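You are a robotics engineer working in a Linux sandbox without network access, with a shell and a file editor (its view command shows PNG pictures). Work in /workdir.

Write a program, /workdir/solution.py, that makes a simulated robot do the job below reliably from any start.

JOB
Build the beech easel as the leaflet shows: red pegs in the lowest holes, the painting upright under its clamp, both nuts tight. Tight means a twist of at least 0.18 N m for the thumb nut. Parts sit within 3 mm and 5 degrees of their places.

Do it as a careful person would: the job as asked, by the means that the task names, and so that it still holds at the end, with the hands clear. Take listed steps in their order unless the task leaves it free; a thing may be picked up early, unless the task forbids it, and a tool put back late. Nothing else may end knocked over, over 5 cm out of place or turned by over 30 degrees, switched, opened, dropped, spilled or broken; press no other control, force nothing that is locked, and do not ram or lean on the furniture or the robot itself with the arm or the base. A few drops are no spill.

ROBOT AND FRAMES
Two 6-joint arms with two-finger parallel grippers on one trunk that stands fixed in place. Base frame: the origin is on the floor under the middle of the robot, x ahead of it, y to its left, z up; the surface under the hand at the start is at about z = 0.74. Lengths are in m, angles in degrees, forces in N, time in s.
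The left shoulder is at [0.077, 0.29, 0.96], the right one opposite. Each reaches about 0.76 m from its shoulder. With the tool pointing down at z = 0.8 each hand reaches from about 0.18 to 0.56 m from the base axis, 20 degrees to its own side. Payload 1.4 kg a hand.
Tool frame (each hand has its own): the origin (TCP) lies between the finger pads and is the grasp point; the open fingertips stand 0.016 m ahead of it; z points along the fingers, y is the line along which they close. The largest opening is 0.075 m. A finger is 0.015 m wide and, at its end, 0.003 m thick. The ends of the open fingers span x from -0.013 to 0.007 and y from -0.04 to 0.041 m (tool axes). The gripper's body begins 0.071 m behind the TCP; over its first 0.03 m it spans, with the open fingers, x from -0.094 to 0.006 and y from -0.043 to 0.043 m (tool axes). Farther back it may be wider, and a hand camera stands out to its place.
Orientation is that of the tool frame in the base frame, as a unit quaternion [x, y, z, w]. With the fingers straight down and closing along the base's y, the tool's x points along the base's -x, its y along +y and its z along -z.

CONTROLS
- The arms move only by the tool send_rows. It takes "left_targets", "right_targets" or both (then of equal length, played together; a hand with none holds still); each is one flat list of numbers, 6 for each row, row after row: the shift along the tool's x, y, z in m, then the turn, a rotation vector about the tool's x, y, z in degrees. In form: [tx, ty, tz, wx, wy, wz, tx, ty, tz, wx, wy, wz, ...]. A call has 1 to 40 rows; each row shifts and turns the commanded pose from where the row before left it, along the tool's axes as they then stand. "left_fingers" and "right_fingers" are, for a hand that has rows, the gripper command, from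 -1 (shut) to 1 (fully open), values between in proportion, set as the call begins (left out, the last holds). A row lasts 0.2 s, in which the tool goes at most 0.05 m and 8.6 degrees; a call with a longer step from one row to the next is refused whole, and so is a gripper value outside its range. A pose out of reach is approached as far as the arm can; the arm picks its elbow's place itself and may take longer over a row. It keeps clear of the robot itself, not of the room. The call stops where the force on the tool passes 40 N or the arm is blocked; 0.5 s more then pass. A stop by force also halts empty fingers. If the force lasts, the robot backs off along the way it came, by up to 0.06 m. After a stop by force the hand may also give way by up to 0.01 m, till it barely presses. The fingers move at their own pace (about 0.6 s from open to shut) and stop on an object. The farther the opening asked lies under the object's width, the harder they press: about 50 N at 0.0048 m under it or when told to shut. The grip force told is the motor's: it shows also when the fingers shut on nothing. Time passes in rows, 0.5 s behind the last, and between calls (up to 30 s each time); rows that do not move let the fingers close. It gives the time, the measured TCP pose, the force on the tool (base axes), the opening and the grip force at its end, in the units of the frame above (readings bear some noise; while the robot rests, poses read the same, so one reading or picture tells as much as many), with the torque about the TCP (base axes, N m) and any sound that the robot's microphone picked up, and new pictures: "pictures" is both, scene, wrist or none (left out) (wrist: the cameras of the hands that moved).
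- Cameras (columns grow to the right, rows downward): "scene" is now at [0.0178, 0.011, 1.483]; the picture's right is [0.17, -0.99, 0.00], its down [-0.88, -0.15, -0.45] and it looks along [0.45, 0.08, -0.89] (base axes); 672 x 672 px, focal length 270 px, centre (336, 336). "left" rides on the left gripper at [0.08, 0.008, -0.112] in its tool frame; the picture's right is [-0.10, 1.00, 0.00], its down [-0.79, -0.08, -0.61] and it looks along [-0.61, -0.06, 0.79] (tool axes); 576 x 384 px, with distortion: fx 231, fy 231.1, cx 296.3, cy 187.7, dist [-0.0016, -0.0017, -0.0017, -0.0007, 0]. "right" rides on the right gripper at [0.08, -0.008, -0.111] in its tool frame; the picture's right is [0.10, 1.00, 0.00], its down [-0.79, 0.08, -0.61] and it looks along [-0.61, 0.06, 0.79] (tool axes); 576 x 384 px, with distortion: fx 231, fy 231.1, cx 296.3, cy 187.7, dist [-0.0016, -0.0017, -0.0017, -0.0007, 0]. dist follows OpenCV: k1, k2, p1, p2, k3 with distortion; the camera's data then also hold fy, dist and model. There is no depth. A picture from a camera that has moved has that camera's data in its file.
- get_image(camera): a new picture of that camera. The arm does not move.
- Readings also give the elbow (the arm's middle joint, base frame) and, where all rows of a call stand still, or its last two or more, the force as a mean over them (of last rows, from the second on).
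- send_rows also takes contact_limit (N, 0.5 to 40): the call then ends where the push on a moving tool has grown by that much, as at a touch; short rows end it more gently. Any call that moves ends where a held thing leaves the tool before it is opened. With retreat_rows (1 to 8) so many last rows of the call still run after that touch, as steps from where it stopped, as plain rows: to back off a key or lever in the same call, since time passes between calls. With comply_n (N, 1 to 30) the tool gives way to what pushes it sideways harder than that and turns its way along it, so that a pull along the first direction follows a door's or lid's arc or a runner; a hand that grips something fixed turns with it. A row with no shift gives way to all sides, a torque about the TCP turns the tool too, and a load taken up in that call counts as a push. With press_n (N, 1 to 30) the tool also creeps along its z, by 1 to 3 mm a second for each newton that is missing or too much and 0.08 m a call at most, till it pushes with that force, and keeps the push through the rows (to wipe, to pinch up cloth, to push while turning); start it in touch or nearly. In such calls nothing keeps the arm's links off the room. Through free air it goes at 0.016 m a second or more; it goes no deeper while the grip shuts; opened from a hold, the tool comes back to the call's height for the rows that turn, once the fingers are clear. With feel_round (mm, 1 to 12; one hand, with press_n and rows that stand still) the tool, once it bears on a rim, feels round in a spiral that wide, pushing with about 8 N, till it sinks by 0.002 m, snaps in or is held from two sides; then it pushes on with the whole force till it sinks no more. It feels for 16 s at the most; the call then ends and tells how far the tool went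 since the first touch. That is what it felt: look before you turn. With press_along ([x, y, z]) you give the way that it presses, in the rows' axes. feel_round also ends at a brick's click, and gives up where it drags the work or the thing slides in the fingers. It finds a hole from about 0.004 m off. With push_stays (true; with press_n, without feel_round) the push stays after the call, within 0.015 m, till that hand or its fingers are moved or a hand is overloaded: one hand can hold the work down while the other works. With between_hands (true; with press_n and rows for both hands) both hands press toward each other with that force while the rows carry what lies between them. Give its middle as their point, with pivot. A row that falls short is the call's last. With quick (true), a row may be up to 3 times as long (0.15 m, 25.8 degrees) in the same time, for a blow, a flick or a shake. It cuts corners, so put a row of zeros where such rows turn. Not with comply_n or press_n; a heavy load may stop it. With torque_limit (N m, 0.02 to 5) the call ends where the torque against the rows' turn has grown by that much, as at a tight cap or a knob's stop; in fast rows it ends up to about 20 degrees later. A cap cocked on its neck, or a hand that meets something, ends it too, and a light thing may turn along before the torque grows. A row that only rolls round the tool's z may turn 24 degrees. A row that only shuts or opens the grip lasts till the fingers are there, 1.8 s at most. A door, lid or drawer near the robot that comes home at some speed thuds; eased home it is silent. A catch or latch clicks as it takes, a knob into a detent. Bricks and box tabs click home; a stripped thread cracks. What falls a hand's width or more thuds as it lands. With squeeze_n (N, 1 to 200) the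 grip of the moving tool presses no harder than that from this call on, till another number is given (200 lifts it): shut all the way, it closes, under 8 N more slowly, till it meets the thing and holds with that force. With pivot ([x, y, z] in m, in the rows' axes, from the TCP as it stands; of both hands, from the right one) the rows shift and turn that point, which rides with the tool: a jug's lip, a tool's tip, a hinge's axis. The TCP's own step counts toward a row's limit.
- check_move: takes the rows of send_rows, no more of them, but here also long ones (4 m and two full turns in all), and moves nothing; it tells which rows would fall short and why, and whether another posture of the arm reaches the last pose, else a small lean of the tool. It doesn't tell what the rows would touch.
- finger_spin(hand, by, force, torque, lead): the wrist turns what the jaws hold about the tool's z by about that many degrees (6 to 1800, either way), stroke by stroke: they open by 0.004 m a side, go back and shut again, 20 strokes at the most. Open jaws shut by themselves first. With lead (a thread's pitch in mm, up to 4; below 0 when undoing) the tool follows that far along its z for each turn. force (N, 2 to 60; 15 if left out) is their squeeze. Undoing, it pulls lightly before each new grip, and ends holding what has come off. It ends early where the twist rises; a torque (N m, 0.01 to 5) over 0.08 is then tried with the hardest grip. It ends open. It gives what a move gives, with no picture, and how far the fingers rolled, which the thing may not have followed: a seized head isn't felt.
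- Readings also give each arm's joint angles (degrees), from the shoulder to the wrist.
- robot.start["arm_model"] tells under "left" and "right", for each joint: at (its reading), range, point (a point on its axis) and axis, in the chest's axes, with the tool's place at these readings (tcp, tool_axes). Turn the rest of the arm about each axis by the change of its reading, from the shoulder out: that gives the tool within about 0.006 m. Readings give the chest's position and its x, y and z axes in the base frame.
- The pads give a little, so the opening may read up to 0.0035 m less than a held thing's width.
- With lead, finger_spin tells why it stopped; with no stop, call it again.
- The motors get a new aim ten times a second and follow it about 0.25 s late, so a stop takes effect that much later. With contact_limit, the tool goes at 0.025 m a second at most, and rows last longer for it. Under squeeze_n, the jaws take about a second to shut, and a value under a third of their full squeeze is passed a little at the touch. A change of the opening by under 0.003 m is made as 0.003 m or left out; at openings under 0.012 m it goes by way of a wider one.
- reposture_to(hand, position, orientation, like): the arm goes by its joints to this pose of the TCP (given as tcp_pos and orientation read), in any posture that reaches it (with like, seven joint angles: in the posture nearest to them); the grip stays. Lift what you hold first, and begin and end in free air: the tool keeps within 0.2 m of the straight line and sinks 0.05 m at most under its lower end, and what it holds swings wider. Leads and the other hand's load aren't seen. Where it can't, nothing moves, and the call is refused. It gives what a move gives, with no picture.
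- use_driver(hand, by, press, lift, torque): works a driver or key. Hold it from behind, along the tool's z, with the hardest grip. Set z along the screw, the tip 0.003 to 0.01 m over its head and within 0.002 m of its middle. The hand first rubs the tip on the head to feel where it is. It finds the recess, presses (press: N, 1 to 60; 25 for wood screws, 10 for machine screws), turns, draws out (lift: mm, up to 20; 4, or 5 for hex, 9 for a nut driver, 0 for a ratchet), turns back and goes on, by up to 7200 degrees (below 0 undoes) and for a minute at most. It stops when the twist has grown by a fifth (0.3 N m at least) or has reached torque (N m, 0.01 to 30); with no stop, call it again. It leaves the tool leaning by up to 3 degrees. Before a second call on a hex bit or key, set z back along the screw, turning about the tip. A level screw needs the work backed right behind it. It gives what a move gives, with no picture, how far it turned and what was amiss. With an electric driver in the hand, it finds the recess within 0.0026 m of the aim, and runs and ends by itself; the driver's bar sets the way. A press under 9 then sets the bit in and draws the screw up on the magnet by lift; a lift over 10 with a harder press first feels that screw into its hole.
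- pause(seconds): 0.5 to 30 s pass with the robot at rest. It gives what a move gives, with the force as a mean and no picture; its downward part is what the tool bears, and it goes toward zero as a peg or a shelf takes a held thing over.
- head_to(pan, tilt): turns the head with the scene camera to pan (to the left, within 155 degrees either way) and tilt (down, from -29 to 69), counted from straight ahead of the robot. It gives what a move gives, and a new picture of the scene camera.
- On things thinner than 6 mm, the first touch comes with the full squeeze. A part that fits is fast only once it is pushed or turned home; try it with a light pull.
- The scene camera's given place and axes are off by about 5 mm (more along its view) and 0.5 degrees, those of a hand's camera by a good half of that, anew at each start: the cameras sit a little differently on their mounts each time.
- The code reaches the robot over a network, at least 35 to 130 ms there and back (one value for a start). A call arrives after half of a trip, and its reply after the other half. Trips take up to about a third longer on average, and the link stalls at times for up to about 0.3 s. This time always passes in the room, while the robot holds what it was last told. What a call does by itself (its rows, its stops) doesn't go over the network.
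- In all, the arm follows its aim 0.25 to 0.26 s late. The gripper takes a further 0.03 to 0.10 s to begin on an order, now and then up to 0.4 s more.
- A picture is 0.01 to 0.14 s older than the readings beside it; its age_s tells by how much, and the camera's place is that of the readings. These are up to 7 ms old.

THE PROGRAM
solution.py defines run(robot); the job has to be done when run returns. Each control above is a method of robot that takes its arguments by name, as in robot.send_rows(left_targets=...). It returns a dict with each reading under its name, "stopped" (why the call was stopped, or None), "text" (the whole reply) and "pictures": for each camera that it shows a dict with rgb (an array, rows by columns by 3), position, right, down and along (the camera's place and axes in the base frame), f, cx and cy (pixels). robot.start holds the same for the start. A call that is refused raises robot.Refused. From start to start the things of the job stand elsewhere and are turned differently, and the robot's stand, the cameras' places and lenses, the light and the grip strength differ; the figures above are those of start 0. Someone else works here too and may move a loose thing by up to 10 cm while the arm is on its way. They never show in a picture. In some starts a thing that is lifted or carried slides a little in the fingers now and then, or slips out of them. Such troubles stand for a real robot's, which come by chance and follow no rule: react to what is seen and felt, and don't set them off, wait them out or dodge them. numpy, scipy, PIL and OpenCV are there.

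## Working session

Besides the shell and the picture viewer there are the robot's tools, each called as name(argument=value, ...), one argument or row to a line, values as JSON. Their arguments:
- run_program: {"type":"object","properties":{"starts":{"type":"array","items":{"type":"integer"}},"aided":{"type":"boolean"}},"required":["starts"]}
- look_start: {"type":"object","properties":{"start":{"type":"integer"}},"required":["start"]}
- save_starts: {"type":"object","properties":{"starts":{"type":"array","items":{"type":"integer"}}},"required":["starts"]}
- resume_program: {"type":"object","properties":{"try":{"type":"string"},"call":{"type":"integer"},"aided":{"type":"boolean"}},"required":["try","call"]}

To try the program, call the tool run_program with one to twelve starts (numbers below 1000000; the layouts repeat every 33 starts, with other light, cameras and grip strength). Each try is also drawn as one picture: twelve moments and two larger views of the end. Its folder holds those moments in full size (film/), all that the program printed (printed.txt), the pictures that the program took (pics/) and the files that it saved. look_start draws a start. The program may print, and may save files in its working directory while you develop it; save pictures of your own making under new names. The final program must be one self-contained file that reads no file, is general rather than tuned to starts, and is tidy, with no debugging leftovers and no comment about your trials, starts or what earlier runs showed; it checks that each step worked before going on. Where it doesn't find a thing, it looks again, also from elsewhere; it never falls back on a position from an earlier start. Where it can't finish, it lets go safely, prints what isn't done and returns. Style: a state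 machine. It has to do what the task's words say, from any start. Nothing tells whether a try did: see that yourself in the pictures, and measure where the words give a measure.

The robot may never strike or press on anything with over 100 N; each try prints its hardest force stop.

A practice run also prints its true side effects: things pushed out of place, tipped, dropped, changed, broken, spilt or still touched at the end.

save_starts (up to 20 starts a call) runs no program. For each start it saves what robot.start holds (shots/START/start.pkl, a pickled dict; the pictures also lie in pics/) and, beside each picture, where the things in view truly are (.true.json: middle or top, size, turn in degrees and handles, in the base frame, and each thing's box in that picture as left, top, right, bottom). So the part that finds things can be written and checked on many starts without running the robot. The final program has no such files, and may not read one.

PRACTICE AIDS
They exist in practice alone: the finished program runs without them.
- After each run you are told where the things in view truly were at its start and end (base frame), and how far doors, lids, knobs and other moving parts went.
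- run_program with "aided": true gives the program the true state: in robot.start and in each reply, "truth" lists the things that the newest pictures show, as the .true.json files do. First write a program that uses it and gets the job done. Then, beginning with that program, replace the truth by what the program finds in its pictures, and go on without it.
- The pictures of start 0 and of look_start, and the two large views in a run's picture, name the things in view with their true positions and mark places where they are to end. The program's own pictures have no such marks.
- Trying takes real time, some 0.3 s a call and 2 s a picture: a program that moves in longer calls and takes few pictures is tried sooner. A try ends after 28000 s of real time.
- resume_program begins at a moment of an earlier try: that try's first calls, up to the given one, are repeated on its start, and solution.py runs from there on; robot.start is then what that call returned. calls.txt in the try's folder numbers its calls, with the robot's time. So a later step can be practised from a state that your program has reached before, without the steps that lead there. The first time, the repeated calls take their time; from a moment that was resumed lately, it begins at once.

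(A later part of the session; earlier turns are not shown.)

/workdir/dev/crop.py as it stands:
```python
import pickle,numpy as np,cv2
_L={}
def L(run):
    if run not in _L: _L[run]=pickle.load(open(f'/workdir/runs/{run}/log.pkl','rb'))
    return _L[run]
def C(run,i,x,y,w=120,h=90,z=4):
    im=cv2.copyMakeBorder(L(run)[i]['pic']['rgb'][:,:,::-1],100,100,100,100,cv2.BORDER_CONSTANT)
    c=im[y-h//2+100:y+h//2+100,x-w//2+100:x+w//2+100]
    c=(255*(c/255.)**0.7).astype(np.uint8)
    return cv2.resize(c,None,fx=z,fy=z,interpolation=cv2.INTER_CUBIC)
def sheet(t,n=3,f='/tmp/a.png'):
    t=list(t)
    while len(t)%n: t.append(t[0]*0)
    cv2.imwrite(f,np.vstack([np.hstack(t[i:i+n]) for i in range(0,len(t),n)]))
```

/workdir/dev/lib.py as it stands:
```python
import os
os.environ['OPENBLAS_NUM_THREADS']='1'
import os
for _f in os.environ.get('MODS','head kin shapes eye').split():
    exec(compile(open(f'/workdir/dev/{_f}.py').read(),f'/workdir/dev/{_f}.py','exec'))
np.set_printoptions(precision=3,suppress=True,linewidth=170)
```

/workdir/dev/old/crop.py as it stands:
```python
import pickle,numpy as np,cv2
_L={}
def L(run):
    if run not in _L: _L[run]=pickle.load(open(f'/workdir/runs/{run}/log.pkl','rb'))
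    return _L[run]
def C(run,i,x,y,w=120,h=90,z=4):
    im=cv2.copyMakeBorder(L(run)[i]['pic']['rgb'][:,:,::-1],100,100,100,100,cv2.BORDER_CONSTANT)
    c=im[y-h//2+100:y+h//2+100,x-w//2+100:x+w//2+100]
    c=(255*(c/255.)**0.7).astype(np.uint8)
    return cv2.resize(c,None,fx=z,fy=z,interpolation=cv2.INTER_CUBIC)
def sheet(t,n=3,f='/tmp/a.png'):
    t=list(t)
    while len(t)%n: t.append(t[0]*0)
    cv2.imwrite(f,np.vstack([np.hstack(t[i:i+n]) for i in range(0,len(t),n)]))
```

```bash
cd /workdir/dev; cat builder.py harness.py mk.py e1.py show.sh view.py
```

```text
# ---------------------------------------------------------------- the job, as a state machine

class Builder:
    """Each state is a method that does one step and gives the next state."""

    def __init__(self, robot):
        self.world = World(robot.start)
        self.arms, self.planner, self.finder = Arms(robot, self.world), Planner(self.world), Finder(self.world)
        self.start, self.move, self.state, self.troubles = robot.start, None, self.survey, 0

    def run(self):
        while self.state:
            self.step()

    def step(self):
        try:
            self.state = self.state()
        except Trouble as trouble:
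            print(f'Trouble: {trouble}.')
            self.troubles += 1
            self.state = self.recover if self.troubles < 12 else None

    # -------- helpers

    def look(self, reply, camera):
        """Learns from the picture in a reply, and notes the loose parts that are not where they were."""
        picture = Picture(reply['pictures'][camera])
        support = self.world.look(picture, camera)
        doubtful = [part for part, share in support.items() if part.loose() and share < 0.4]
        if doubtful:
            self.finder.check(picture, camera, doubtful)
        return picture

    def scan(self, reply, camera):
        """Looks, and tries to find the lost parts in the same picture."""
        picture = self.look(reply, camera)
        if camera == 'scene':
            self.finder.check(picture, camera, [part for part in self.world.parts if part.loose()], strict=True)
        while self.finder.lost() and self.finder.find(picture, camera, overturned=self.planner.site is not None):
            self.world.look(picture, camera)
        return picture

    def overview(self):
        for hand in HANDS:
            self.park(hand)
        reply = self.arms.call('head_to', pan=0, tilt=58)
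        self.world.aim_head(Picture(reply['pictures']['scene']))
        return self.scan(reply, 'scene')

    def space(self, hand, opening=None):
        world, held = self.world, self.world.held(hand)
        load = carried(held.local(), part_balls(held.kind)) if held else None
        other = whole_arm(OTHER[hand], world.tools[OTHER[hand]].angles())
        return Space(hand, opening or world.opening[hand], self.planner.obstacles(), load, other)

    def park(self, hand):
        if np.abs(self.world.tools[hand].angles() - parked(hand)).max() > 8:
            self.arms.travel(hand, self.space(hand), parked(hand))

    def reach(self, hand, pose, stand_off, opening=None):
        """Travels to the first of some steps back from a pose that is free and within reach."""
        space, tool = self.space(hand, opening), self.world.tools[hand]
        q = ik(hand, np.array([back(pose) for back in stand_off] + [pose]))
        good = joint_margin(q - tool.offset()) > 2
        good[good] = space.clearance(q[good]) > 0.012
        return self.arms.travel(hand, space, q[good.argmax() if good.any() else -1], opening=opening, pictures='wrist')

    # -------- states

    def survey(self):
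        for hand in HANDS:
            self.world.fit(Picture(self.start['pictures'][hand]), hand, [self.world.tools[hand]]).accept()
            self.arms.rebase(hand)
        self.start = None
        self.finder.map_table(self.overview())
        return self.search if self.finder.lost() else self.settle_site

    def settle_site(self):
        if not self.planner.choose_site():
            raise Trouble('there is no place within reach to build the easel')
        return self.choose

    def search(self):
        """Looks for the lost parts from the head, then from the hands, nearest to where they were last first."""
        if self.planner.site is not None:
            self.overview()
        views = [(hand, q) for hand in HANDS for q in lookouts(hand)]
        while self.finder.lost() and views:
            last = self.finder.lost()[0].nominal[:3, 3] * [1, 1, 0]
            hand, q = views.pop(int(np.argmin([norm(fk(*view)[:3, 3] - last) for view in views])))
            self.park(OTHER[hand])
            if self.space(hand).clearance(q[None])[0] > 0.02:
                self.scan(self.arms.travel(hand, self.space(hand), q, pictures='wrist'), hand)
        if self.finder.lost():
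            raise Trouble(f'the {self.finder.lost()[0].kind.name} is not to be seen')
        if self.planner.site is None:
            self.finder.map_table(self.overview())
            return self.settle_site
        return self.choose

    def choose(self):
        kind = next((kind for kind in KINDS.values() if self.planner.open_seats(kind)), None)
        if kind is None:
            return None
        if self.finder.lost():
            return self.search
        self.move = self.planner.next_move(kind)
        if self.move is None:
            raise Trouble(f'no way to take the {kind.name}')
        self.park(OTHER[self.move.hand])
        return self.approach

    def approach(self):
        """Brings the open hand over the part; plans anew if the part is not as expected."""
        move, hand, part = self.move, self.move.hand, self.move.part
        opening, planned = float(min(move.grasp.width + move.slack[0], FULL_OPENING)), part.pose()
        reply = self.reach(hand, self.planner.ways(planned, move.grasp)[0],
                           [lambda T: shift(z=0.04) @ T @ shift(z=-0.01), lambda T: shift(z=0.02) @ T], opening)
        for close in (False, True):
            if close:
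                reply = self.arms.glide(hand, self.planner.ways(part.pose(), move.grasp)[0], pictures='wrist')
            picture = self.look(reply, hand)
            if part.found:
                self.finder.check(picture, hand, [part], strict=not close)
            if self.finder.lost():
                self.scan(reply, hand)
            distance, angle = gap(part.pose() @ move.grasp.poses, planned @ move.grasp.poses)
            if self.finder.lost() or distance > 0.03 or angle > 8:
                return self.choose
        return self.take

    def take(self):
        move, hand, part = self.move, self.move.hand, self.move.part
        move.origin = part.pose()
        tool, grip = self.world.tools[hand], move.origin @ move.grasp.poses
        self.arms.glide(hand, grip @ shift(z=-move.grasp.overlap - 0.004), grip, stride=0.008)
        self.arms.settle(hand, grip, within(grip, (1.5, 1.5, 1.0), 1.5))
        error = twist(grip, tool.pose()) * [1, 0, 1, 0, 1, 0]
        self.arms.grip(hand, 0.0, squeeze_n=part.kind.squeeze)
        if not -0.004 < self.world.opening[hand] - move.grasp.width < 0.002:
            raise Trouble(f'the {part.kind.name} is not between the fingers')
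        doubt = spread((1.2, 0.3, 1.2), (0.7, 2.0, 0.5))
        part.fix(tool, inv(move.grasp.poses @ twisted(error)), doubt, np.zeros(3))
        self.look(self.arms.glide(hand, shift(z=Planner.LIFT) @ tool.pose(), pictures='wrist'), hand)
        return self.lay if move.seat is None or part is self.world.sill else self.offer

    def target(self):
        move = self.move
        return move.target if move.seat is None else self.planner.easel() @ move.target

    def holding_at(self, pose):
        """The tool's pose that puts the held part at a pose."""
        return pose @ inv(self.move.part.local())

    def lay(self):
        move, hand, part = self.move, self.move.hand, self.move.part
        self.look(self.reach(hand, self.holding_at(shift(z=0.02) @ self.target()), [lambda T: shift(z=0.015) @ T]), hand)
        self.arms.glide(hand, *[self.holding_at(shift(z=z) @ self.target()) for z in (0.01, -0.002)], stride=0.006, learn=False)
        T = part.pose()
        level = at(T[:3, 3] * [1, 1, 0]) @ rz(heading((T @ inv(self.target()))[:3, 0])) @ at(self.target()[:3, 3] * [-1, -1, 0]) @ self.target()
        if move.seat is None:
            part.lay(level, on_table(1.5, 1.5))
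        else:
            part.lay(level @ inv(move.target), on_table(1.5, 1.5))
            part.seat = move.seat
        return self.release

    def socket(self):
        """The easel's frame, shifted as the parts that are to take the held one stand."""
        move, easel = self.move, self.planner.easel()
        kind, seat = move.part.kind, move.part.kind.seats[move.seat]
        point = apply(seat, kind.mouth - kind.way_in * kind.entry)
        places = [apply(part.pose() @ inv(part.nominal), point) for part in self.world.parts
                  if part.kind.name == kind.taker and (len(kind.seats) == 1 or part.seat == move.seat)]
        return at(np.mean(places, 0) - apply(easel, point)) @ easel if places else easel

    def stance(self, easel, corner, step):
        """The tool's pose for a step of a route."""
        corner = apply(self.move.part.kind.seats[self.move.seat], corner * MM)
        tilt = about(corner, twisted(np.r_[NIL, np.radians(step.tilt)]))
        return self.holding_at(easel @ at(np.array(step.offset) * MM) @ tilt @ self.move.target)

    def point(self, corner):
        """Where a corner of the held part is."""
        move = self.move
        return apply(move.part.pose() @ inv(move.target) @ move.part.kind.seats[move.seat], corner * MM)

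    def offset(self, easel, corner):
        """How far a corner of the held part is from its place (mm)."""
        return apply(inv(easel @ self.move.part.kind.seats[self.move.seat]), self.point(corner)) / MM - corner

    def height(self):
        """How far the held part still has to go in (mm)."""
        kind = self.move.part.kind
        return (-self.offset(self.socket(), kind.mouths / MM) @ kind.way_in).max()

    def reach_step(self, easel, corner, step):
        way, wall = np.abs(self.move.part.kind.way_in), np.abs(step.wall)
        options = {'squeeze_n': step.squeeze} if step.squeeze else {}
        self.arms.settle(self.move.hand, self.stance(easel, corner, step),
                         within(easel, 0.9 - 0.3 * way + 0.5 * wall, (2, 2, 0.7)), self.point(corner), step.tries, **options)
        self.note(easel, corner, step)

    def note(self, easel, corner, step):
        pass

    def offer(self):
        """Chooses a route that the arm can follow and brings the part to its beginning."""
        move, hand, kind = self.move, self.move.hand, self.move.part.kind
        tool, easel, routes, costs = self.world.tools[hand], self.socket(), routes_of(kind.name, move.seat), []
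        space = Space(hand, self.world.opening[hand], self.planner.obstacles())
        for k, route in enumerate(routes):
            poses = np.array([self.stance(easel, stage.corner, step) for stage in route for step in stage.steps])
            cost = reach_cost(hand, poses, tool.offset())
            if np.isfinite(cost):
                cost += room_cost(space.clearance(ik(hand, poses)).min() + 0.003)
            lever = norm(self.point(route[0].corner) - tool.pose()[:3, 3])
            costs.append(min(cost, 50) + 3 * move.tried.count(k) + lever / 0.004)
        move.tried.append(int(np.argmin(costs)))
        self.route, self.engaged, self.repeats = list(routes[move.tried[-1]]), False, 0
        back = [at(-easel[:3, :3] @ kind.way_in * distance) for distance in (0.025, 0.012, 0.004)]
        if len(move.tried) == 1:
            first = self.stance(easel, self.route[0].corner, self.route[0].steps[0])
            self.look(self.reach(hand, first, [lambda T, step=step: step @ T for step in back]), hand)
        return self.align

    def align(self):
        hand, kind, stage = self.move.hand, self.move.part.kind, self.route[0]
        self.arms.rebase(hand)
        easel = self.socket()
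        above = at(-easel[:3, :3] @ kind.way_in * (0 if self.engaged else 0.004)) @ self.stance(easel, stage.corner, stage.steps[0])
        self.look(self.arms.glide(hand, above, stride=0.004, swing=1.5, pictures='wrist'), hand)
        return self.insert

    def insert(self):
        hand, stage, start = self.move.hand, self.route[0], self.socket()
        easel, learned = start, self.arms.learned[hand].copy()
        for step in stage.steps:
            self.reach_step(easel, stage.corner, step)
            beyond = np.clip(self.offset(easel, stage.corner) * step.wall - 0.5, -1.5, 8)
            easel = easel @ at(beyond * step.wall * MM)
        self.arms.learned[hand] = learned
        self.world.jolt(easel[:3, 3] - start[:3, 3])
        self.look(self.arms.grip(hand, 0.0, squeeze_n=self.move.part.kind.squeeze, pictures='wrist'), hand)
        self.note(self.socket(), stage.corner, None)
        if self.height() < stage.below:
            self.route, self.engaged, self.repeats = self.route[1:], True, 0
            return self.align if self.route else self.seat
        self.repeats += 1
        return self.align if self.engaged and self.repeats < 5 else self.withdraw

    def seat(self):
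        """Takes the entered part the rest of the way."""
        move, hand, part = self.move, self.move.hand, self.move.part
        mouth = part.kind.mouth / MM
        for push in (1.0, 2.5, 4.0):
            easel = self.socket()
            reply = self.arms.lean(hand, self.stance(easel, mouth, Step(NIL)), self.point(mouth),
                                   easel[:3, :3] @ part.kind.way_in * push, pictures='wrist')
            self.world.jolt(NIL)
            self.look(reply, hand)
            self.note(self.socket(), mouth, None)
            if self.height() < 1.8:
                part.fix(self.world.sill, move.target, part.kind.play, apply(move.target, part.kind.mouth))
                part.seat = move.seat
                return self.release
        raise Trouble(f'the {part.kind.name} does not go home')

    def withdraw(self):
        hand, kind, easel = self.move.hand, self.move.part.kind, self.socket()
        rise = kind.entry + 0.01 - self.height() * MM
        self.arms.glide(hand, at(-easel[:3, :3] @ kind.way_in * rise) @ self.world.tools[hand].pose(), stride=0.004, learn=False)
        self.look(self.arms.grip(hand, None, pictures='wrist'), hand)
        if len(self.move.tried) >= 6:
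            raise Trouble(f'the {kind.name} does not go in')
        return self.offer

    def release(self):
        move, hand = self.move, self.move.hand
        tool = self.world.tools[hand]
        self.arms.grip(hand, float(min(move.grasp.width + move.slack[1], FULL_OPENING)))
        self.look(self.arms.glide(hand, tool.pose() @ shift(z=-move.grasp.overlap - 0.008), stride=0.01, pictures='wrist'), hand)
        return self.choose

    def recover(self):
        """Frees the hand after trouble: a part that is still held is laid back where it came from."""
        move = self.move
        if move is None:
            return self.search
        hand, part = move.hand, move.part
        tool = self.world.tools[hand]
        self.arms.rebase(hand)
        if self.world.held(hand) and self.world.opening[hand] > move.grasp.width - 0.004:
            self.planner.failed.append((hand, move.origin @ move.grasp.poses))
            self.look(self.arms.glide(hand, shift(z=0.015) @ tool.pose(), pictures='wrist'), hand)
            move.target, move.seat, move.slack = move.origin, None, (move.slack[0],) * 2
            return self.lay
        if self.world.held(hand):
            part.lay(part.pose(), on_table(20, 20))
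            part.found = False
        elif part.seat is None:
            self.planner.failed.append((hand, part.pose() @ move.grasp.poses))
        self.arms.grip(hand, float(min(move.grasp.width + move.slack[0], FULL_OPENING)))
        if self.space(hand).clearance(tool.angles()[None])[0] < 0.008:
            self.arms.glide(hand, tool.pose() @ shift(z=-0.03))
        self.move = None
        return self.search


def run(robot):
    Builder(robot).run()

import pickle,copyreg,os,time,zlib,traceback,base64,io
np.set_printoptions(precision=2,suppress=True,linewidth=200)
def _kind(n): return KINDS[n]
class _P(pickle.Pickler):
    def persistent_id(s,o):
        if isinstance(o,Kind): return ('k',o.name)
        if isinstance(o,Proxy): return ('r',)
        if isinstance(o,dict) and 'pictures' in o: return ('n',None)
        if isinstance(o,type) and globals().get(o.__name__) is o: return ('c',o.__name__)
        if type(o).__name__=='method': return ('m',o.__name__)
    def reducer_override(s,o):
        t=type(o)
        if globals().get(t.__name__) is t and not isinstance(o,type) and t.__module__==Kind.__module__ and hasattr(o,'__dict__'):
            return object.__new__,(t,),o.__dict__
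        return NotImplemented
class _U(pickle.Unpickler):
    robot=None
    def persistent_load(s,p):
        return KINDS[p[1]] if p[0]=='k' else s.robot if p[0]=='r' else globals().get(p[1],Dev) if p[0]=='c' else p[1]
def freeze(b):
    f=io.BytesIO(); _P(f).dump(b); return zlib.compress(f.getvalue(),1)
def thaw(data,robot=None):
    u=_U(io.BytesIO(zlib.decompress(data))); u.robot=robot; b=u.load()
    if isinstance(getattr(b,'state',None),str): b.state=getattr(b,b.state,b.state)
    return b
def pack(p):
    p=dict(p); p['rgb']=cv2.imencode('.png',np.ascontiguousarray(p['rgb'][:,:,:3]))[1]; return p
def unpack(p):
    p=dict(p); p['rgb']=cv2.imdecode(p['rgb'],1); return p
class Proxy:
    def __init__(s,robot,n=0): s.r,s.n,s.start,s.Refused,s.log,s.last,s.truth=robot,n,robot.start,robot.Refused,[],robot.start,robot.start.get('truth')
    def __getattr__(s,name):
        def f(**kw):
            s.n+=1
            try: r=getattr(s.r,name)(**kw)
            except s.Refused as e:
                print('  REFUSED',name,e); raise
            s.last=r
            if r.get('truth'): s.truth=r['truth']
            s.log.append((s.n,name,kw,{k:v for k,v in r.items() if k!='pictures'}))
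            x=extra(r)
            if x: print('  #%d'%s.n,x)
            return r
        return f
def extra(r):
    return ' | '.join(l for l in r['text'].split('\n') if l and not l.startswith(('time_s','left_','right_','left joints','right joints','chest','head pan','picture','truth')))[:600]
def vec(t): return '%s mm %s deg'%((t[:3]*1000).round(1),np.degrees(t[3:]).round(1))
def truth_errors(w,truth):
    out=[]
    for p in w.parts:
        c=[t for t in truth if NAME.get(t['name'])==p.kind.name]
        if p.found and c:
            t=min(c,key=lambda t:norm(p.middle()-t['centre'])); d=(p.middle()-t['centre'])*1000
            out.append((p,d,t))
    return out
class Dev(Builder):
    STOP=None; MAXCALLS=900; MAXTIME=1200
    def run(self):
        R=self.arms.robot; n0,t0=R.n,time.time(); self.marks={}; LOOKS.clear(); marks={}
        try:
            while self.state:
                m=self.move
                print('#%d %.0fs %s %s'%(R.n,R.last['time_s'],self.state.__name__,'' if m is None or self.state.__name__=='choose' else '%s %s seat %s'%(m.part.kind.name,m.hand,m.seat)))
                marks[R.n,self.state.__name__]=freeze(self)
                if self.STOP and self.STOP(): break
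                if R.n-n0>self.MAXCALLS or time.time()-t0>self.MAXTIME or len(marks)>600: print('CAP'); break
                self.step()
        except Exception: traceback.print_exc(file=__import__('sys').stdout)
        pickle.dump(dict(marks=marks,log=R.log,looks=LOOKS),open('log.pkl','wb'))
    def look(self,reply,camera,*a,**k):
        R=self.arms.robot
        if KEEP: LOOKS.append((R.n,camera,freeze(self),pack(reply['pictures'][camera]),reply.get('truth')))
        pic=super().look(reply,camera,*a,**k); m=self.move; s=LAST[0]
        e=''
        if m and reply.get('truth'):
            e=' '.join('%s%s'%(p.kind.name[:4],d.round(1)) for p,d,t in truth_errors(self.world,reply['truth']) if p is m.part or (p is self.world.sill and p.seat is not None))
        print('  look#%d'%R.n,' '.join('%s:%.2f'%(p.kind.name[:4],v) for p,v in s.items() if v<0.4 or m and p is m.part),e)
        return pic
    def note(self,easel,corner,step):
        m=self.move; R=self.arms.robot; t=np.degrees(Rotation.from_matrix((inv(easel)@m.part.pose()@inv(m.target))[:3,:3]).as_rotvec())
        f=lambda v:' '.join('%.1f'%x for x in v).replace('.0','')
        print('   #%d r%d'%(R.n,m.tried[-1]),(f(step.offset)+' / '+f(step.tilt)) if step else 'SEEN h=%.1f'%self.height(),' at',f(self.offset(easel,corner)),'/',f(t),' F',' '.join('%.0f'%x for x in easel[:3,:3].T@R.last[m.hand+'_wrist_force']))
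_settle=Arms.settle
def settle(self,hand,pose,tolerance,point=None,*a,**k):
    t=self.world.tools[hand]; p=pose[:3,3] if point is None else point; out=[]; f=self.follow
    def err(): return (tolerance@twist(SAME,inv(at(p))@pose@inv(t.pose())@at(p)))
    out.append(err()); n=self.robot.n
    def g(*a,**kk): r=f(*a,**kk); out.append(err()); return r
    self.follow=g
    try: r=_settle(self,hand,pose,tolerance,point,*a,**k)
    finally: del self.follow
    if point is None: print('  settle',' '.join('%.1f'%norm(e) for e in out),out[-1].round(1))
    return r
Arms.settle=settle
LOOKS=[]; KEEP=True
_wl=World.look
def wlook(self,picture,camera):
    s=_wl(self,picture,camera); LAST[:]=[s]; return s
World.look=wlook; LAST=[{}]
_find=Finder.find
def find(self,picture,camera,overturned):
    lost=self.lost(); r=_find(self,picture,camera,overturned)
    print('  find',camera,' '.join('%s%s'%(p.kind.name[:4],':%.2f%s'%(p.quality,'' if len(lost)>6 else '@%s up%s'%(p.middle()[:2],np.array(upward_axis(p.pose()),int))) if p.found else ':LOST') for p in lost))
    return r
Finder.find=find
RESUME=None
def launch(robot,cls):
    if RESUME:
        n,data=RESUME; b=thaw(base64.b64decode(data),Proxy(robot,n)); b.__class__=cls; b.state=getattr(b,b.state.__name__)
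        b.troubles=0
        if not hasattr(b,'finder'):
            b.finder=Finder(b.world); b.world.table=np.minimum(np.minimum(MAP[...,0]-0.245,0.7-MAP[...,0]),0.56-np.abs(MAP[...,1]))
        for k,v in getattr(cls,'NEW',{}).items(): b.__dict__.setdefault(k,v)
    else: b=cls(Proxy(robot))
    b.run()
"""mk.py EXP [run call state]: builds solution.py from the modules, the harness and an experiment file."""
import sys,pickle,base64
MODS='head kin shapes parts eye belief space world finder grasps routes planner arms builder'.split()
import os
src=''.join(open(f'/workdir/dev/{m}.py').read() for m in MODS if os.path.exists(f'/workdir/dev/{m}.py'))
if sys.argv[1]!='final':
    src+=open('/workdir/dev/dbg.py').read()+open('/workdir/dev/harness.py').read()+open(f'/workdir/dev/{sys.argv[1]}.py').read()
    if len(sys.argv)>2:
        marks=pickle.load(open(f'/workdir/runs/{sys.argv[2]}/log.pkl','rb'))['marks']
        keys=[k for k in marks if k[0]==int(sys.argv[3]) and (len(sys.argv)<5 or k[1]==sys.argv[4])]
        print(keys[0]); src+='\nRESUME=(%d,%r)\n'%(keys[0][0],base64.b64encode(marks[keys[0]]))
open('/workdir/solution.py','w').write(src)
class E(Dev):
    def STOP(self): return self.move and self.move.part.kind.name=='nut' and self.state.__name__=='insert'
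def run(robot): launch(robot,E)
#!/bin/bash
# show.sh RUN FROM [N]
awk -v n=$2 '{ if (!f && match($0,/^#[0-9]+/) && substr($0,2,RLENGTH-1)+0>=n) f=1 } f' /workdir/runs/$1/printed.txt | grep -v -E "^#.*(choose|take|release|approach|align|insert| seat .* seat)" | sed -e 's/ pain:0\.[0-9]*//' | cut -c1-170 | head -${3:-100}
import os; os.environ['MODS']=' '.join(m for m in 'head kin shapes parts eye belief space world finder grasps routes planner arms builder dbg harness'.split() if os.path.exists(f'/workdir/dev/{m}.py'))
from lib import *
from crop import sheet
import sys
_R={}
def RUN(r):
    if r not in _R: _R[r]=pickle.load(open(f'/workdir/runs/{r}/log.pkl','rb'))
    return _R[r]
def looked(r,n,k=0):
    n,cam,st,pic,truth=[l for l in RUN(r)['looks'] if l[0]==n][k]
    return thaw(st),cam,unpack(pic),truth
def mark(r,n): return thaw([v for k,v in RUN(r)['marks'].items() if k[0]==n][-1])
def show(r,n,z=2,box=None,k=0,raw=False):
    b,cam,pic,truth=looked(r,n,k); w=b.world; P=Picture(pic)
    if raw:
        x0,y0,x1,y1=box or (0,0,P.width,P.height)
        return cv2.resize((255*(P.rgb[y0:y1,x0:x1,::-1]/255)**0.8).astype(np.uint8),None,fx=z,fy=z,interpolation=cv2.INTER_CUBIC)
    w.look(P,cam); w.belief.covariance=w.belief.covariance*1e-6; f=w.fit(P,cam,[p for p in w.parts if p.found]); return overlay(f,z,box)
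if __name__=='__main__':
    r=sys.argv[1]; raw='raw' in sys.argv; ns=[int(a) for a in sys.argv[2:] if a.isdigit()]
    zoom='zoom' in sys.argv
    sheet([show(r,n,*( (3,(180,60,420,260)) if zoom else (1.4 if len(ns)>1 else 2,None)),raw=raw) for n in ns],min(len(ns),2))
```

```bash
cd /workdir/dev; cat finder.py t_plan.py t_find.py
```

```text
# ---------------------------------------------------------------- finding things on the table
# A surface's looks are its red, green and blue as shares of the table's, on top faces and on sides.

LOOKS_OF = {'table': [(1, 1, 1), (1, 1, 1)], 'unknown': [(1.5, 0.9, 0.65), (1.5, 1.1, 1.0)],
            'beech': [(2.05, 1.05, 0.63), (1.1, 0.58, 0.35)], 'walnut': [(1.3, 0.62, 0.47), (0.6, 0.31, 0.25)],
            'red': [(1.7, 0.52, 0.42), (1.3, 0.42, 0.34)], 'black': [(0.58, 0.42, 0.41), (0.3, 0.26, 0.26)],
            'hole': [(0.6, 0.3, 0.15), (0.6, 0.3, 0.15)], 'brass': [(1.4, 0.7, 0.28), (1.2, 0.6, 0.25)],
            'steel': [(1.15, 0.89, 0.88), (0.68, 0.68, 0.68)], 'canvas': [(2.3, 1.66, 1.52), (1.65, 1.24, 1.12)],
            'meadow': [(0.9, 0.8, 0.45), (0.7, 0.62, 0.36)], 'trees': [(1.8, 1.45, 1.35), (1.4, 1.13, 1.05)],
            'sky': [(2.3, 1.75, 1.7), (1.8, 1.38, 1.33)]}
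MARGIN = 14
TO_TINT = np.float32([[0.25, 0.5, 0.25], [1.0, 0, -1.0], [1.2, -2.4, 1.2]]).T
TINTS = (np.float32([LOOKS_OF[name] for name in SURFACES]) - 1) @ TO_TINT


def ways_up(kind):
    """The axes that may point up when a part lies on the table, the usual one first."""
    size = kind.shape.hi - kind.shape.lo
    axes = [tuple(np.eye(3)[k] * s + 0.0) for k in (2, 0, 1) for s in (1, -1) if size[k] < (0.03 if kind.name == 'cup' else 0.105) or k == 0 and kind.round]
    kept = [upward_axis(kind.rest)]
    for up in axes:
        if (np.abs(kind.spins[:, :3, :3] @ up - np.array(kept)[:, None]).max(-1) > 0.01).all():
            kept.append(up)
    return kept


@functools.cache
def probes_of(name, up):
    """Points on the top faces of a lying part, their surfaces, and points on the table around it."""
    kind, T = KINDS[name], resting(KINDS[name], up)
    line = np.arange(-kind.shape.radius - 0.008, kind.shape.radius + 0.008, MM)
    floor = np.stack(np.broadcast_arrays(line[:, None], line, TABLE_Z), -1)
    eye = np.array([0, 0, 20.0])
    distance, _, surface, owner = cast([(kind.shape, T)], eye, unit(floor.reshape(-1, 3) - eye))
    inside = (owner == 0).reshape(floor.shape[:2]).astype(np.uint8)
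    within, beyond = [cv2.distanceTransform(mask, cv2.DIST_L2, 5).ravel() for mask in (inside, 1 - inside)]
    random = np.random.default_rng(0)
    top, around = [random.permutation(np.nonzero(mask)[0])[:count]
                   for mask, count in ((within > 2, 64), (np.abs(beyond - 5) < 1, 40))]
    points = floor.reshape(-1, 3).copy()
    points[top, 2] = eye[2] - distance[top]
    return points[top], surface[top], points[around]


def distance_to(mask):
    return cv2.distanceTransform(np.uint8(mask == 0), cv2.DIST_L2, 5) * CELL


def hull_of(mask):
    filled = np.zeros(mask.shape, np.uint8)
    return (cv2.fillConvexPoly(filled, cv2.convexHull(cv2.findNonZero(np.uint8(mask))), 1) if mask.any() else filled) > 0


class TopView:
    """A picture laid flat on the table's plane; what known things hide is left out."""

    def __init__(self, picture, camera, things, balls, table):
        self.eye = eye = camera[:3, 3]
        self.rays = unit(MAP - eye)
        seen = apply(inv(camera), MAP)
        pixels = picture.project(seen)
        self.in_view = picture.inside(pixels) & (seen[..., 2] > 0.3 * norm(seen))
        hidden = np.zeros(MAP.shape[:2], np.uint8)
        for shape, T in things:
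            window, _, _, covered = self.render(shape, T)
            hidden[window] |= covered
        for ball in balls[balls[:, 2] < eye[2] - 0.1]:
            radius = (ball[3] + 0.02) * (eye[2] - TABLE_Z) / (eye[2] - ball[2]) / CELL
            cv2.circle(hidden, tuple(int(v) for v in self.cells(ball[:3])[::-1]), int(radius), 1, -1)
        self.visible = self.in_view & (cv2.dilate(hidden, np.ones((3, 3))) == 0)
        rgb = picture.sample(pixels) + picture.dark
        hue = np.log(rgb[..., :1] / rgb[..., 1:]).sum(-1)
        known = self.visible & (table > 0.01)
        usual = np.percentile(hue[known], 35) if known.any() else 0.0
        self.bare = self.visible & (np.abs(hue - usual) < 0.25)
        weighted = cv2.resize(np.dstack([rgb, np.ones_like(hue)]) * self.bare[..., None], None, None, 0.125, 0.125, cv2.INTER_AREA)
        weighted = cv2.resize(cv2.GaussianBlur(weighted, (0, 0), 3) + 0.01 * weighted.mean((0, 1)) + 1e-9, hue.shape[::-1])
        self.tint = cv2.GaussianBlur((rgb * weighted[..., 3:] / weighted[..., :3] - 1) @ TO_TINT, (0, 0), 0.8)
        self.padded = np.pad(np.dstack([self.tint, np.ones_like(hue)]) * self.visible[..., None], [(MARGIN, MARGIN)] * 2 + [(0, 0)])
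        self.focal, self.likeness = picture.f[0], {}
        self.top = hull_of(distance_to(~self.bare) > 0.015) | (table > 0)
        self.near_table = self.visible & (distance_to(distance_to(self.bare) > 0.1) > 0.1)

    def cells(self, points):
        """Where points appear on the map."""
        scale = (self.eye[2] - TABLE_Z) / np.maximum(self.eye[2] - points[..., 2:], 0.01)
        return (self.eye[:2] + (points[..., :2] - self.eye[:2]) * scale - MAP[0, 0, :2]) / CELL

    def render(self, shape, T):
        """The window of the map around a thing, and in it: its surfaces, its sides, and its outline filled."""
        cells = self.cells(apply(T, corners(np.c_[shape.lo, shape.hi].ravel())))
        low, high = [np.clip(v, 0, MAP.shape[:2]).astype(int) for v in (cells.min(0) - 4, cells.max(0) + 5)]
        window = slice(low[0], high[0]), slice(low[1], high[1])
        rays = self.rays[window]
        _, normal, surface, owner = cast([(shape, T)], self.eye, rays.reshape(-1, 3))
        return window, *[a.reshape(rays.shape[:2]) for a in (surface, normal[:, 2] < 0.7, owner == 0)]

    def like(self, surface):
        """How much each cell looks like the top of a surface; where it is hidden, nothing speaks for or against."""
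        if surface not in self.likeness:
            least = [0.3, 0.1, 0.1] if TINTS[surface, 0].any() else [0.5, 0.25, 0.25]
            width = np.maximum(0.4 * norm(TINTS[surface, 0]), np.float32(least))
            like = np.exp(-0.5 * np.square((self.tint - TINTS[surface, 0]) / width).sum(-1))
            self.likeness[surface] = np.where(self.visible, like, np.float32(0.35))
        return self.likeness[surface]

    def score(self, probes, places, count=None):
        """A quick rating of places (x, y, turn in rad) by the first so many probes."""
        def lookup(surface, points):
            cos, sin = np.cos(places[:, 2:]), np.sin(places[:, 2:])
            x, y, z = np.float32(points.T)
            scale = np.float32((self.eye[2] - TABLE_Z) / (self.eye[2] - z) / CELL)
            eye, origin = np.float32(self.eye), np.float32((self.eye - MAP[0, 0]) / CELL)
            return cv2.remap(self.like(surface), (places[:, 1:2] - eye[1] + sin * x + cos * y) * scale + origin[1],
                             (places[:, :1] - eye[0] + cos * x - sin * y) * scale + origin[0], cv2.INTER_LINEAR)

        top, surfaces, around = [p[:count] for p in probes]
        raised = around + UP * (probes[0][:, 2].max() - TABLE_Z)
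        inside = sum(lookup(s, top[surfaces == s]).sum(1) for s in np.unique(surfaces)) / len(top)
        return inside * (0.4 + 0.6 * np.maximum(*[lookup(SURFACE_ID['table'], p) for p in (around, raised)]).mean(1))

    def proposals(self, kind, up):
        """The likeliest poses of a part that lies with some axis up."""
        probes = top, surfaces, _ = probes_of(kind.name, up)
        surface, size = np.bincount(surfaces).argmax(), norm(top[:, :2]).max()
        turns = np.zeros(1) if kind.round and up[2] else steps(0, 2 * math.pi, 0.005 / size)[1:]
        area = self.near_table & (distance_to(self.top) < 0.02 + top[:, 2].max() - TABLE_Z)
        cells = MAP[::2, ::2][((self.like(surface) > 0.3) & area)[::2, ::2]]
        random = np.random.default_rng(0)
        cells, places = random.permutation(cells)[:4000], []
        for anchor in top[surfaces == surface][:2]:
            spot = self.eye + (cells - self.eye) * (self.eye[2] - anchor[2]) / (self.eye[2] - TABLE_Z)
            middle = spot[:, None, :2] - apply(rz(np.degrees(turns)), anchor)[:, :2]
            places.append(np.dstack([middle, np.broadcast_to(turns, middle.shape[:2])]).reshape(-1, 3))
        places = np.float32(np.vstack(places))
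        for count, kept in ((6, 20000), (None, 3000)) if len(places) else ():
            scores = np.concatenate([self.score(probes, some, count) for some in np.array_split(places, len(places) // 20000 + 1)])
            places = places[np.argsort(-scores)[:kept]]
        poses = []
        while len(places) and len(poses) < 20:
            best = places[0]
            places = places[(norm(places[:, :2] - best[:2]) > max(0.6 * size, 0.02)) | (np.abs(np.cos(places[:, 2] - best[2])) < 0.8)]
            for width in (0.003, 0.0015, 0.0007):
                tried = np.float32(np.vstack([best, best + random.normal(0, width, (80, 3)) * [1, 1, (len(turns) > 1) / size]]))
                best = tried[self.score(probes, tried).argmax()]
            for turn in (0, 180)[:len(turns)]:
                poses.append(self.centred(kind, shift(*best[:2]) @ rz(math.degrees(best[2]) + turn) @ resting(kind, up)))
        return poses

    def paint(self, kind, T):
        """The window around a part, its outline filled, and the tints that it should give there."""
        window, surface, side, covered = self.render(kind.shape, T)
        tints = TINTS[surface, side.astype(int)] * covered[..., None]
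        blur = math.hypot(0.8, 0.5 * norm(T[:3, 3] - self.eye) / self.focal / CELL)
        return window, covered, cv2.GaussianBlur(tints, (0, 0), blur) if covered.any() else tints

    def centred(self, kind, T):
        """The pose shifted on the table to where the part explains most."""
        window, covered, wanted = self.paint(kind, T)
        if not covered.any():
            return T
        wide = tuple(slice(w.start, w.stop + 2 * MARGIN) for w in window)
        gain = cv2.matchTemplate(self.padded[wide], np.dstack([2 * wanted, -0.7 * np.square(wanted).sum(-1)]), cv2.TM_CCORR)
        gain = cv2.resize(gain, None, None, 5, 5, cv2.INTER_CUBIC)
        move = ((np.array(np.unravel_index(gain.argmax(), gain.shape)) - 2) / 5 - MARGIN) * CELL
        return shift(*move * (self.eye[2] - T[2, 3] - 0.01) / (self.eye[2] - TABLE_Z)) @ T

    def rate(self, kind, T):
        """How much of the picture a part at a pose explains, that as a share of its due, and its share in sight."""
        window, covered, wanted = self.paint(kind, T)
        visible = self.visible[window]
        if (covered & visible).sum() < 10:
            return 0.0, 0.0, 0.0
        near = visible & (cv2.dilate(np.uint8(covered), np.ones((3, 3))) > 0)
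        weight = [0.35 if kind.shape.surface == 'steel' else 1, 1, 1]
        tint, wanted = self.tint[window][near] * weight, wanted[near] * weight
        rest = np.square(tint - wanted).sum()
        return np.square(tint).sum() - rest, 1 - rest / np.square(wanted).sum(), visible[covered].mean()

    def cover(self, kind, T):
        window, _, _, covered = self.render(kind.shape, T)
        mask = np.zeros(MAP.shape[:2], bool)
        mask[window] = covered
        return mask


class Finder:
    """Finds the parts, the table's free top and the other things on it."""
    LIKELY = {'beech': 0.84, 'walnut': 0.8, 'red': 0.7, 'black': 0.86, 'canvas': 0.7, 'steel': 0.5}

    def __init__(self, world):
        self.world = world

    def view(self, picture, camera, without=()):
        world = self.world
        things = [(shape, T) for shape, T, frame in world.scenery()[1:] if frame not in without] + [(PLATE, SAME)]
        balls = [whole_arm(hand, world.tools[hand].angles()) for hand in HANDS if hand != camera]
        return TopView(picture, world.cameras[camera].pose(), things, np.vstack(balls), world.table)

    def check(self, picture, camera, parts, strict=False):
        """Counts as lost those of some loose parts whose places are in sight and do not show them."""
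        view = self.view(picture, camera, parts)
        for part in parts:
            _, quality, in_sight = view.rate(part.kind, part.pose())
            part.found = in_sight < 0.5 or quality > self.LIKELY[part.kind.shape.surface] - (0.05 if strict else 0.35)

    def lost(self):
        return [part for part in self.world.parts if not part.found]

    def find(self, picture, camera, overturned):
        """Gives the lost parts the places that explain the picture best; tells whether any was found."""
        lost, view, options = self.lost(), self.view(picture, camera), []
        for kind in dict.fromkeys(part.kind for part in lost):
            for k, up in enumerate(ways_up(kind)[:None if overturned else 1]):
                for T in view.proposals(kind, up):
                    gain, quality, in_sight = view.rate(kind, T)
                    if quality > self.LIKELY[kind.shape.surface] and in_sight > 0.55 and T[0, 3] < 0.8:
                        options.append((gain * quality ** 4 * (1 - 0.05 * (k > 0)), quality, kind, T))
        taken = np.zeros(MAP.shape[:2], bool)
        for _, quality, kind, T in sorted(options, key=lambda option: -option[0]):
            part, cover = next((part for part in lost if part.kind is kind and not part.found), None), view.cover(kind, T)
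            if part and taken[cover].mean() < 0.3:
                taken |= cover
                part.lay(T, on_table(2.5, 0 if kind.round and abs(T[2, 2]) > 0.9 else 0.15 / kind.shape.radius))
                part.quality = quality
        return taken.any()

    def map_table(self, picture):
        """Takes the table's bare top as free room, and what else stands on it as obstacles."""
        world = self.world
        view = self.view(picture, 'scene', world.parts)
        free = view.bare.copy()
        for part in world.parts:
            if part.found:
                free |= cv2.dilate(view.cover(part.kind, part.pose()).astype(np.uint8), np.ones((5, 5))) > 0
        free = cv2.morphologyEx(free.astype(np.uint8), cv2.MORPH_OPEN, np.ones((3, 3)))
        labels = cv2.connectedComponents(free)[1]
        free = (labels == np.bincount(labels[world.table > 0], minlength=2)[1:].argmax() + 1).astype(np.uint8)
        free = cv2.morphologyEx(free, cv2.MORPH_CLOSE, np.ones((7, 7)))
        world.table = distance_to(free == 0) - distance_to(free)
        others = cv2.morphologyEx(((free == 0) & hull_of(free) & view.visible).astype(np.uint8), cv2.MORPH_OPEN, np.ones((9, 9)))
        world.furniture = Obstacles()
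        for column in range(0, MAP.shape[1], 20):
            rows = np.nonzero(others[:, column:column + 20].any(1))[0]
            if len(rows):
                self.add_obstacle(view, free[:, column:column + 20].all(1), rows[0], column)

    def add_obstacle(self, view, free, row, column):
        """A stepped block from where a thing stands, as high as the strip of the table that it hides allows."""
        (near, right, _), behind = MAP[row, column], np.nonzero(free[row:])[0]
        depth = behind[0] * CELL if len(behind) else 0.4
        height = min((view.eye[2] - TABLE_Z) * depth / (near + depth - view.eye[0]), 0.28)
        boxes = [[(near + k * 0.035, near + min(depth, 0.25)), (right, right + 20 * CELL), (0, min(0.095 * (k + 1), height))]
                 for k in range(math.ceil(height / 0.095))]
        self.world.furniture.add(shift(z=TABLE_Z), np.array(boxes))
import os; os.environ['MODS']='head kin shapes parts eye belief space world grasps planner dbg'
from lib import *
import time,sys,lay,pickle
os.chdir('/workdir')
TAB=pickle.load(open('dev/tables.pkl','rb'))
def setup(s):
    st=pickle.load(open(f'shots/{s}/start.pkl','rb'))
    w=World(st); truth=lay.things(s); from_truth(w,truth)
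    x0,x1,y0,y1=TAB[s]
    w.table=np.array([[x0,y0],[x0+0.68,y1]])
    lf=[t for t in truth if t['name']=='leaflet']
    c,yaw=(lf[0]['centre'],lf[0]['yaw']) if lf else ([max(x0+0.55,0.72),-0.06,0],-90)
    w.furniture.add(shift(c[0],c[1],TABLE_Z)@rz(yaw),np.array([[[-0.21,0.21],[-0.097,0.097],[0,0.09]],[[-0.21,0.21],[-0.045,0.097],[0.09,0.18]],[[-0.21,0.21],[0.007,0.097],[0.18,0.265]]]),'leaflet')
    return w
def dry(s,verbose=False):
    w=setup(s); P=Planner(w); t=time.time()
    for p in w.parts:
        if not p.found: p.lay(shift(0.3,-0.55)@resting(p.kind,upward_axis(p.kind.rest)),on_table(1,1))
    ok=P.choose_site(); ts=time.time()-t
    if not ok: print(s,'NO SITE'); return
    log=[]
    for kind in KINDS.values():
        while P.open_seats(kind):
            t=time.time(); m=P.next_move(kind); dt=time.time()-t
            if m is None: log.append('FAIL %s'%kind.name); 
            if m is None or len(log)>30:
                p=next(p for p in w.parts if p.kind is kind and p.loose()); seat=P.open_seats(kind)[0]
                log[-1]+=str(p.middle()[:2].round(2))
                p.fix(None,P.site@kind.seats[seat],on_table(1,1)); p.seat=seat; continue
            if m.seat is None: m.part.lay(m.target,on_table(1,1)); log.append('(%s %s)'%(m.part.kind.name[:4],m.hand[0]))
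            else:
                m.part.fix(None,P.easel()@m.target,on_table(1,1)); m.part.seat=m.seat; log.append('%s %s'%(kind.name[:4],m.hand[0]))
                if kind.name=='sill': w.sill.fix(None,P.site,on_table(1,1))
            if dt>3: log[-1]+='[%.0fs]'%dt
    print(s,'site',P.site[:2,3].round(2),heading(P.site[:3,1]).round(),'%.0fs'%ts,len(log),', '.join(log),flush=True)
if __name__=='__main__':
    for s in map(int,sys.argv[1:]): dry(s)
import os; os.environ['MODS']='head kin shapes parts eye belief space world finder dbg'
from lib import *
import pickle,time,sys
from crop import sheet
def unpack(p):
    p=dict(p); p['rgb']=cv2.imdecode(p['rgb'],1); return p
def errors(w,truth):
    out=[]
    for p in w.parts:
        c=[T for k,T in true_poses(truth) if k is p.kind]
        if not p.found: out.append('%s LOST'%p.kind.name); continue
        if not c: continue
        T=min(c,key=lambda T:norm(apply(T,p.kind.shape.middle)-p.middle()))
        d=norm(apply(T,p.kind.shape.middle)-p.middle())*1000; a=gap(T@p.kind.spins,p.pose())[1].min()
        out.append('%s %.2f%s'%(p.kind.name[:4],p.quality,'' if d<25 and a<8 else ' BAD(%.0f,%.0f)'%(d,a)))
    return ' '.join(out)
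def survey(s):
    L=pickle.load(open(f'/workdir/runs/029_start{s}/survey.pkl','rb'))
    st=dict(L[0][1]); st['pictures']={c:unpack(p) for c,_,p in L[:3]}
    w=World(st); F=Finder(w)
    for h in HANDS: w.fit(Picture(st['pictures'][h]),h,[w.tools[h]]).accept()
    cam,r,p=L[3]; w.read(r); P=Picture(unpack(p)); w.aim_head(P)
    F.find(P,cam,False)
    if not all(p.found for p in w.parts): F.find(P,cam,False)
    sup=w.look(P,cam); F.map_table(P)
    return w,F,L,P,sup
if __name__=='__main__':
  T=[]
  for s in (1,2,6,9,11,19,21,32):
    t=time.time(); w,F,L,P,sup=survey(s)
    print(s,'%.1fs'%(time.time()-t),errors(w,L[3][1]['truth']),'| sup',np.round(np.percentile(list(sup.values()),[0,50]),2),len(w.furniture.boxes))
    if 0: print('    false',sorted([(round(float(q),2),k.name,T[:2,3].round(2).tolist()) for _,q,k,T in F.options if min(norm(apply(T,k.shape.middle)-p.middle())-p.kind.shape.radius for p in w.parts if p.found)>0.01])[::-1][:3])
    if 'w' in sys.argv:
      for cam,r,p in L[4:]:
        w.read(r); Q=Picture(unpack(p)); sup=w.look(Q,cam); v=F.view(Q,cam,w.parts)
        print('   ',cam,' '.join('%s %.2f/%.2f'%(p.kind.name[:4],q,sup.get(p,-1)) for p in w.parts if p.found for _,q,i in [v.rate(p.kind,p.pose())] if i>0.55 and (q<0.85 or sup.get(p,1)<0.5)),end='')
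        if not all(p.found for p in w.parts):
            t=time.time(); lost=[p for p in w.parts if not p.found]; F.find(Q,cam,True); print(" found",[(p.kind.name,round(float(p.quality),2)) for p in lost if p.found],end="")
        print()
      print('   ->',[x for x in errors(w,L[3][1]['truth']).split() if 'BAD' in x or 'LOST' in x])
    im=cv2.remap(P.rgb,*P.project(apply(inv(w.cameras['scene'].pose()),MAP)).astype(np.float32).transpose(2,0,1),cv2.INTER_LINEAR).astype(np.uint8)[:,:,::-1].copy()
    im[np.abs(w.table)<0.003]=(0,0,255)
    for into,half,*_ in w.furniture.boxes:
        c=inv(into)[:2,3]; a,b=[tuple(((c+k*half[:2]-MAP[0,0,:2])/CELL).astype(int)[::-1].tolist()) for k in (-1,1)]; cv2.rectangle(im,a,b,(255,0,255),1)
    T.append(im[::-1,::-1])
  sheet(T[:6],2)
```

View /workdir/start0/pics/000_scene.png

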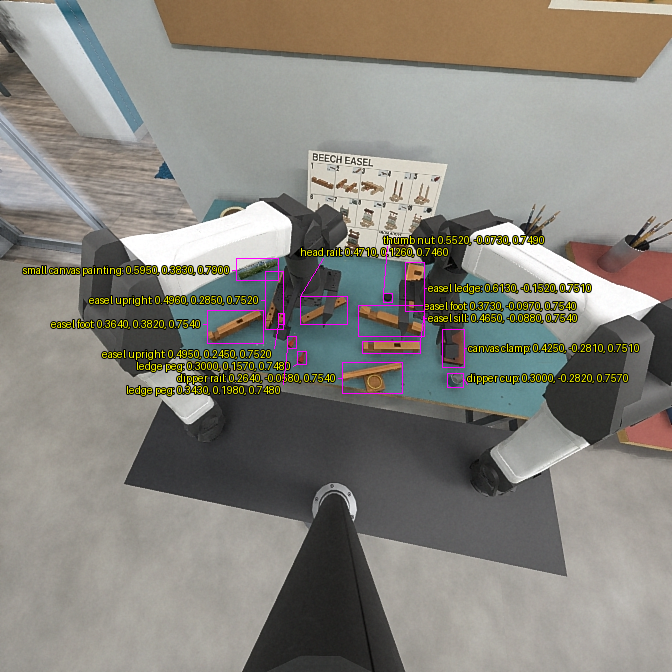

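```bash
cd /workdir/runs; ls 030_start0 028_start0 027_start0; cat 030_start0/printed.txt | head -30; tail -5 030_start0/calls.txt | cut -c1-300; tail -12 028_start0/printed.txt | cut -c1-250; cat ../dev/dbg.py ../dev/lib.py ../dev/lay.py
```

```text
027_start0:
calls.txt
film
film.png
log.pkl
pics
printed.txt
solution.py

028_start0:
calls.txt
film
film.png
log.pkl
pics
printed.txt
solution.py

030_start0:
calls.txt
film
film.png
log.pkl
printed.txt
solution.py
#271 718s recover upright left seat 0
Traceback (most recent call last):
  File "solution.py", line 2384, in run
    self.step()
    ~~~~~~~~~^^
  File "solution.py", line 2000, in step
    self.state = self.state()
                 ~~~~~~~~~~^^
  File "solution.py", line 2277, in recover
    self.planner.failed.append((hand, move.origin @ move.grasp.poses))
                                      ~~~~~~~~~~~~^~~~~~~~~~~~~~~~~~
ValueError: matmul: Input operand 0 does not have enough dimensions (has 0, gufunc core with signature (n?,k),(k,m?)->(n?,m?) requires 1)
268 705.4 s send_rows
269 706.6 s send_rows
270 708.1 s send_rows
271 717.9 s send_rows
272 719.5 s reposture_to
#263 685s choose 
#263 685s approach upright left seat 0
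  look#265 upri:0.92 sill[5.4 0.6 0.1] upri[ 8.2 -1.4  0. ]
  look#266 upri:0.94 sill[5.4 0.6 0.1] upri[ 8.2 -1.4  0. ]
#266 701s take upright left seat 0
  settle 2.9 1.0 [-0.1  0.5  0.4  0.1  0.8  0.1]
  look#270 upri:0.96 sill[5.4 0.6 0.1] upri[ 8.6 -0.3  0.9]
#270 708s offer upright left seat 0
  #271 stopped in row 11 (left hand): the held thing left the tool; the commanded pose is now the measured one
Trouble: the left arm stopped: stopped in row 11 (left hand): the held thing left the tool; the commanded pose is now the measured one.
#271 713s recover upright left seat 0
#275 717s search upright left seat 0
NAME={'easel sill':'sill','easel foot':'foot','dipper rail':'dipper rail','dipper cup':'cup','easel upright':'upright','ledge peg':'peg','easel ledge':'ledge','small canvas painting':'painting','canvas clamp':'clamp','head rail':'head rail','thumb nut':'nut'}
def true_poses(truth):
    out=[]
    for t in truth:
        if t['name'] in NAME:
            k=KINDS[NAME[t['name']]]; R=rz(t['yaw'])@k.rest
            out.append((k,at(np.array(t['centre'])-R[:3,:3]@k.shape.middle)@R))
    return out
def from_truth(world,truth,noise=0):
    rng=np.random.default_rng(1)
    for k,T in true_poses(truth):
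        p=next(p for p in world.parts if p.kind is k and not p.found)
        if noise: T=shift(*rng.normal(0,noise*MM,2))@about(T[:3,3],rz(rng.normal(0,noise/2)))@T
        p.lay(T,on_table(max(noise,0.5),max(noise/2,0.5) if k.name not in('nut','cup') else 0.01))
def overlay(fit,z=2,box=None):
    pic,E=fit.picture,fit.final
    x0,y0,x1,y1=box or (0,0,pic.width,pic.height)
    im=cv2.resize((255*(pic.rgb[y0:y1,x0:x1,::-1]/255)**0.8).astype(np.uint8),None,fx=z,fy=z,interpolation=cv2.INTER_CUBIC)
    t,s=E.match(np.zeros(len(E.pixel)),1.0)
    for p,w in zip(E.pixel-[x0,y0],s):
        cv2.circle(im,tuple((((p+0.5)*z-0.5)*16).astype(int)),14,(0,255,0) if w>0.3 else (0,0,255),-1,cv2.LINE_AA,4)
    return im
import os
os.environ['OPENBLAS_NUM_THREADS']='1'
import os
for _f in os.environ.get('MODS','head kin shapes eye').split():
    exec(compile(open(f'/workdir/dev/{_f}.py').read(),f'/workdir/dev/{_f}.py','exec'))
np.set_printoptions(precision=3,suppress=True,linewidth=170)
import json,sys,glob,numpy as np,cv2
def things(s):
    seen={}
    for c in ['scene','left','right']:
        d=json.load(open(f'shots/{s}/pics/000_{c}.true.json'))
        for t in d['things']:
            seen[(t['name'],tuple(t['centre']))]=t
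    return list(seen.values())
if __name__=='__main__':
    tiles=[]
    for s in range(33):
        im=np.full((300,480,3),255,np.uint8)
        def P(x,y): return (int(240-y*380),int(330-x*380))
        for sh in (0.3,-0.3):
            cv2.circle(im,P(0.06,sh),3,(0,0,0),-1)
            cv2.circle(im,P(0.06,sh),int(0.5*380),(200,200,200),1)
        for t in things(s):
            c=np.array(t['centre'][:2]);sz=t['size'];a=np.radians(t['yaw'])
            sx,sy=sz[0],sz[1]
            if t['tilt']==90: sx,sy=sz[0],sz[2]
            ex=np.array([np.cos(a),np.sin(a)]);ey=np.array([-ex[1],ex[0]])
            pts=[P(*(c+ex*sx/2*i+ey*sy/2*j)) for i,j in((1,1),(1,-1),(-1,-1),(-1,1))]
            col={'ledge peg':(0,0,255),'thumb nut':(0,0,0),'small canvas painting':(0,160,0),'easel foot':(255,0,0),'easel sill':(255,0,255),'canvas clamp':(0,0,120)}.get(t['name'],(0,130,200))
            cv2.polylines(im,[np.array(pts)],True,col,1)
            cv2.line(im,P(*c),P(*(c+ex*0.03)),(0,0,255))
            cv2.putText(im,t['name'].split()[0][:1]+t['name'].split()[-1][:3],P(*c),0,0.35,(0,0,0))
        cv2.putText(im,str(s)+' n=%d'%len(things(s)),(5,15),0,0.5,(0,0,0))
        cv2.rectangle(im,(0,0),(479,299),(0,0,0))
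        tiles.append(im)
    tiles+= [tiles[0]*0]*3
    for k in range(3):
        cv2.imwrite(f'/tmp/lay{k}.png',np.vstack([np.hstack(tiles[k*12+i*3:k*12+i*3+3]) for i in range(4)]))
```

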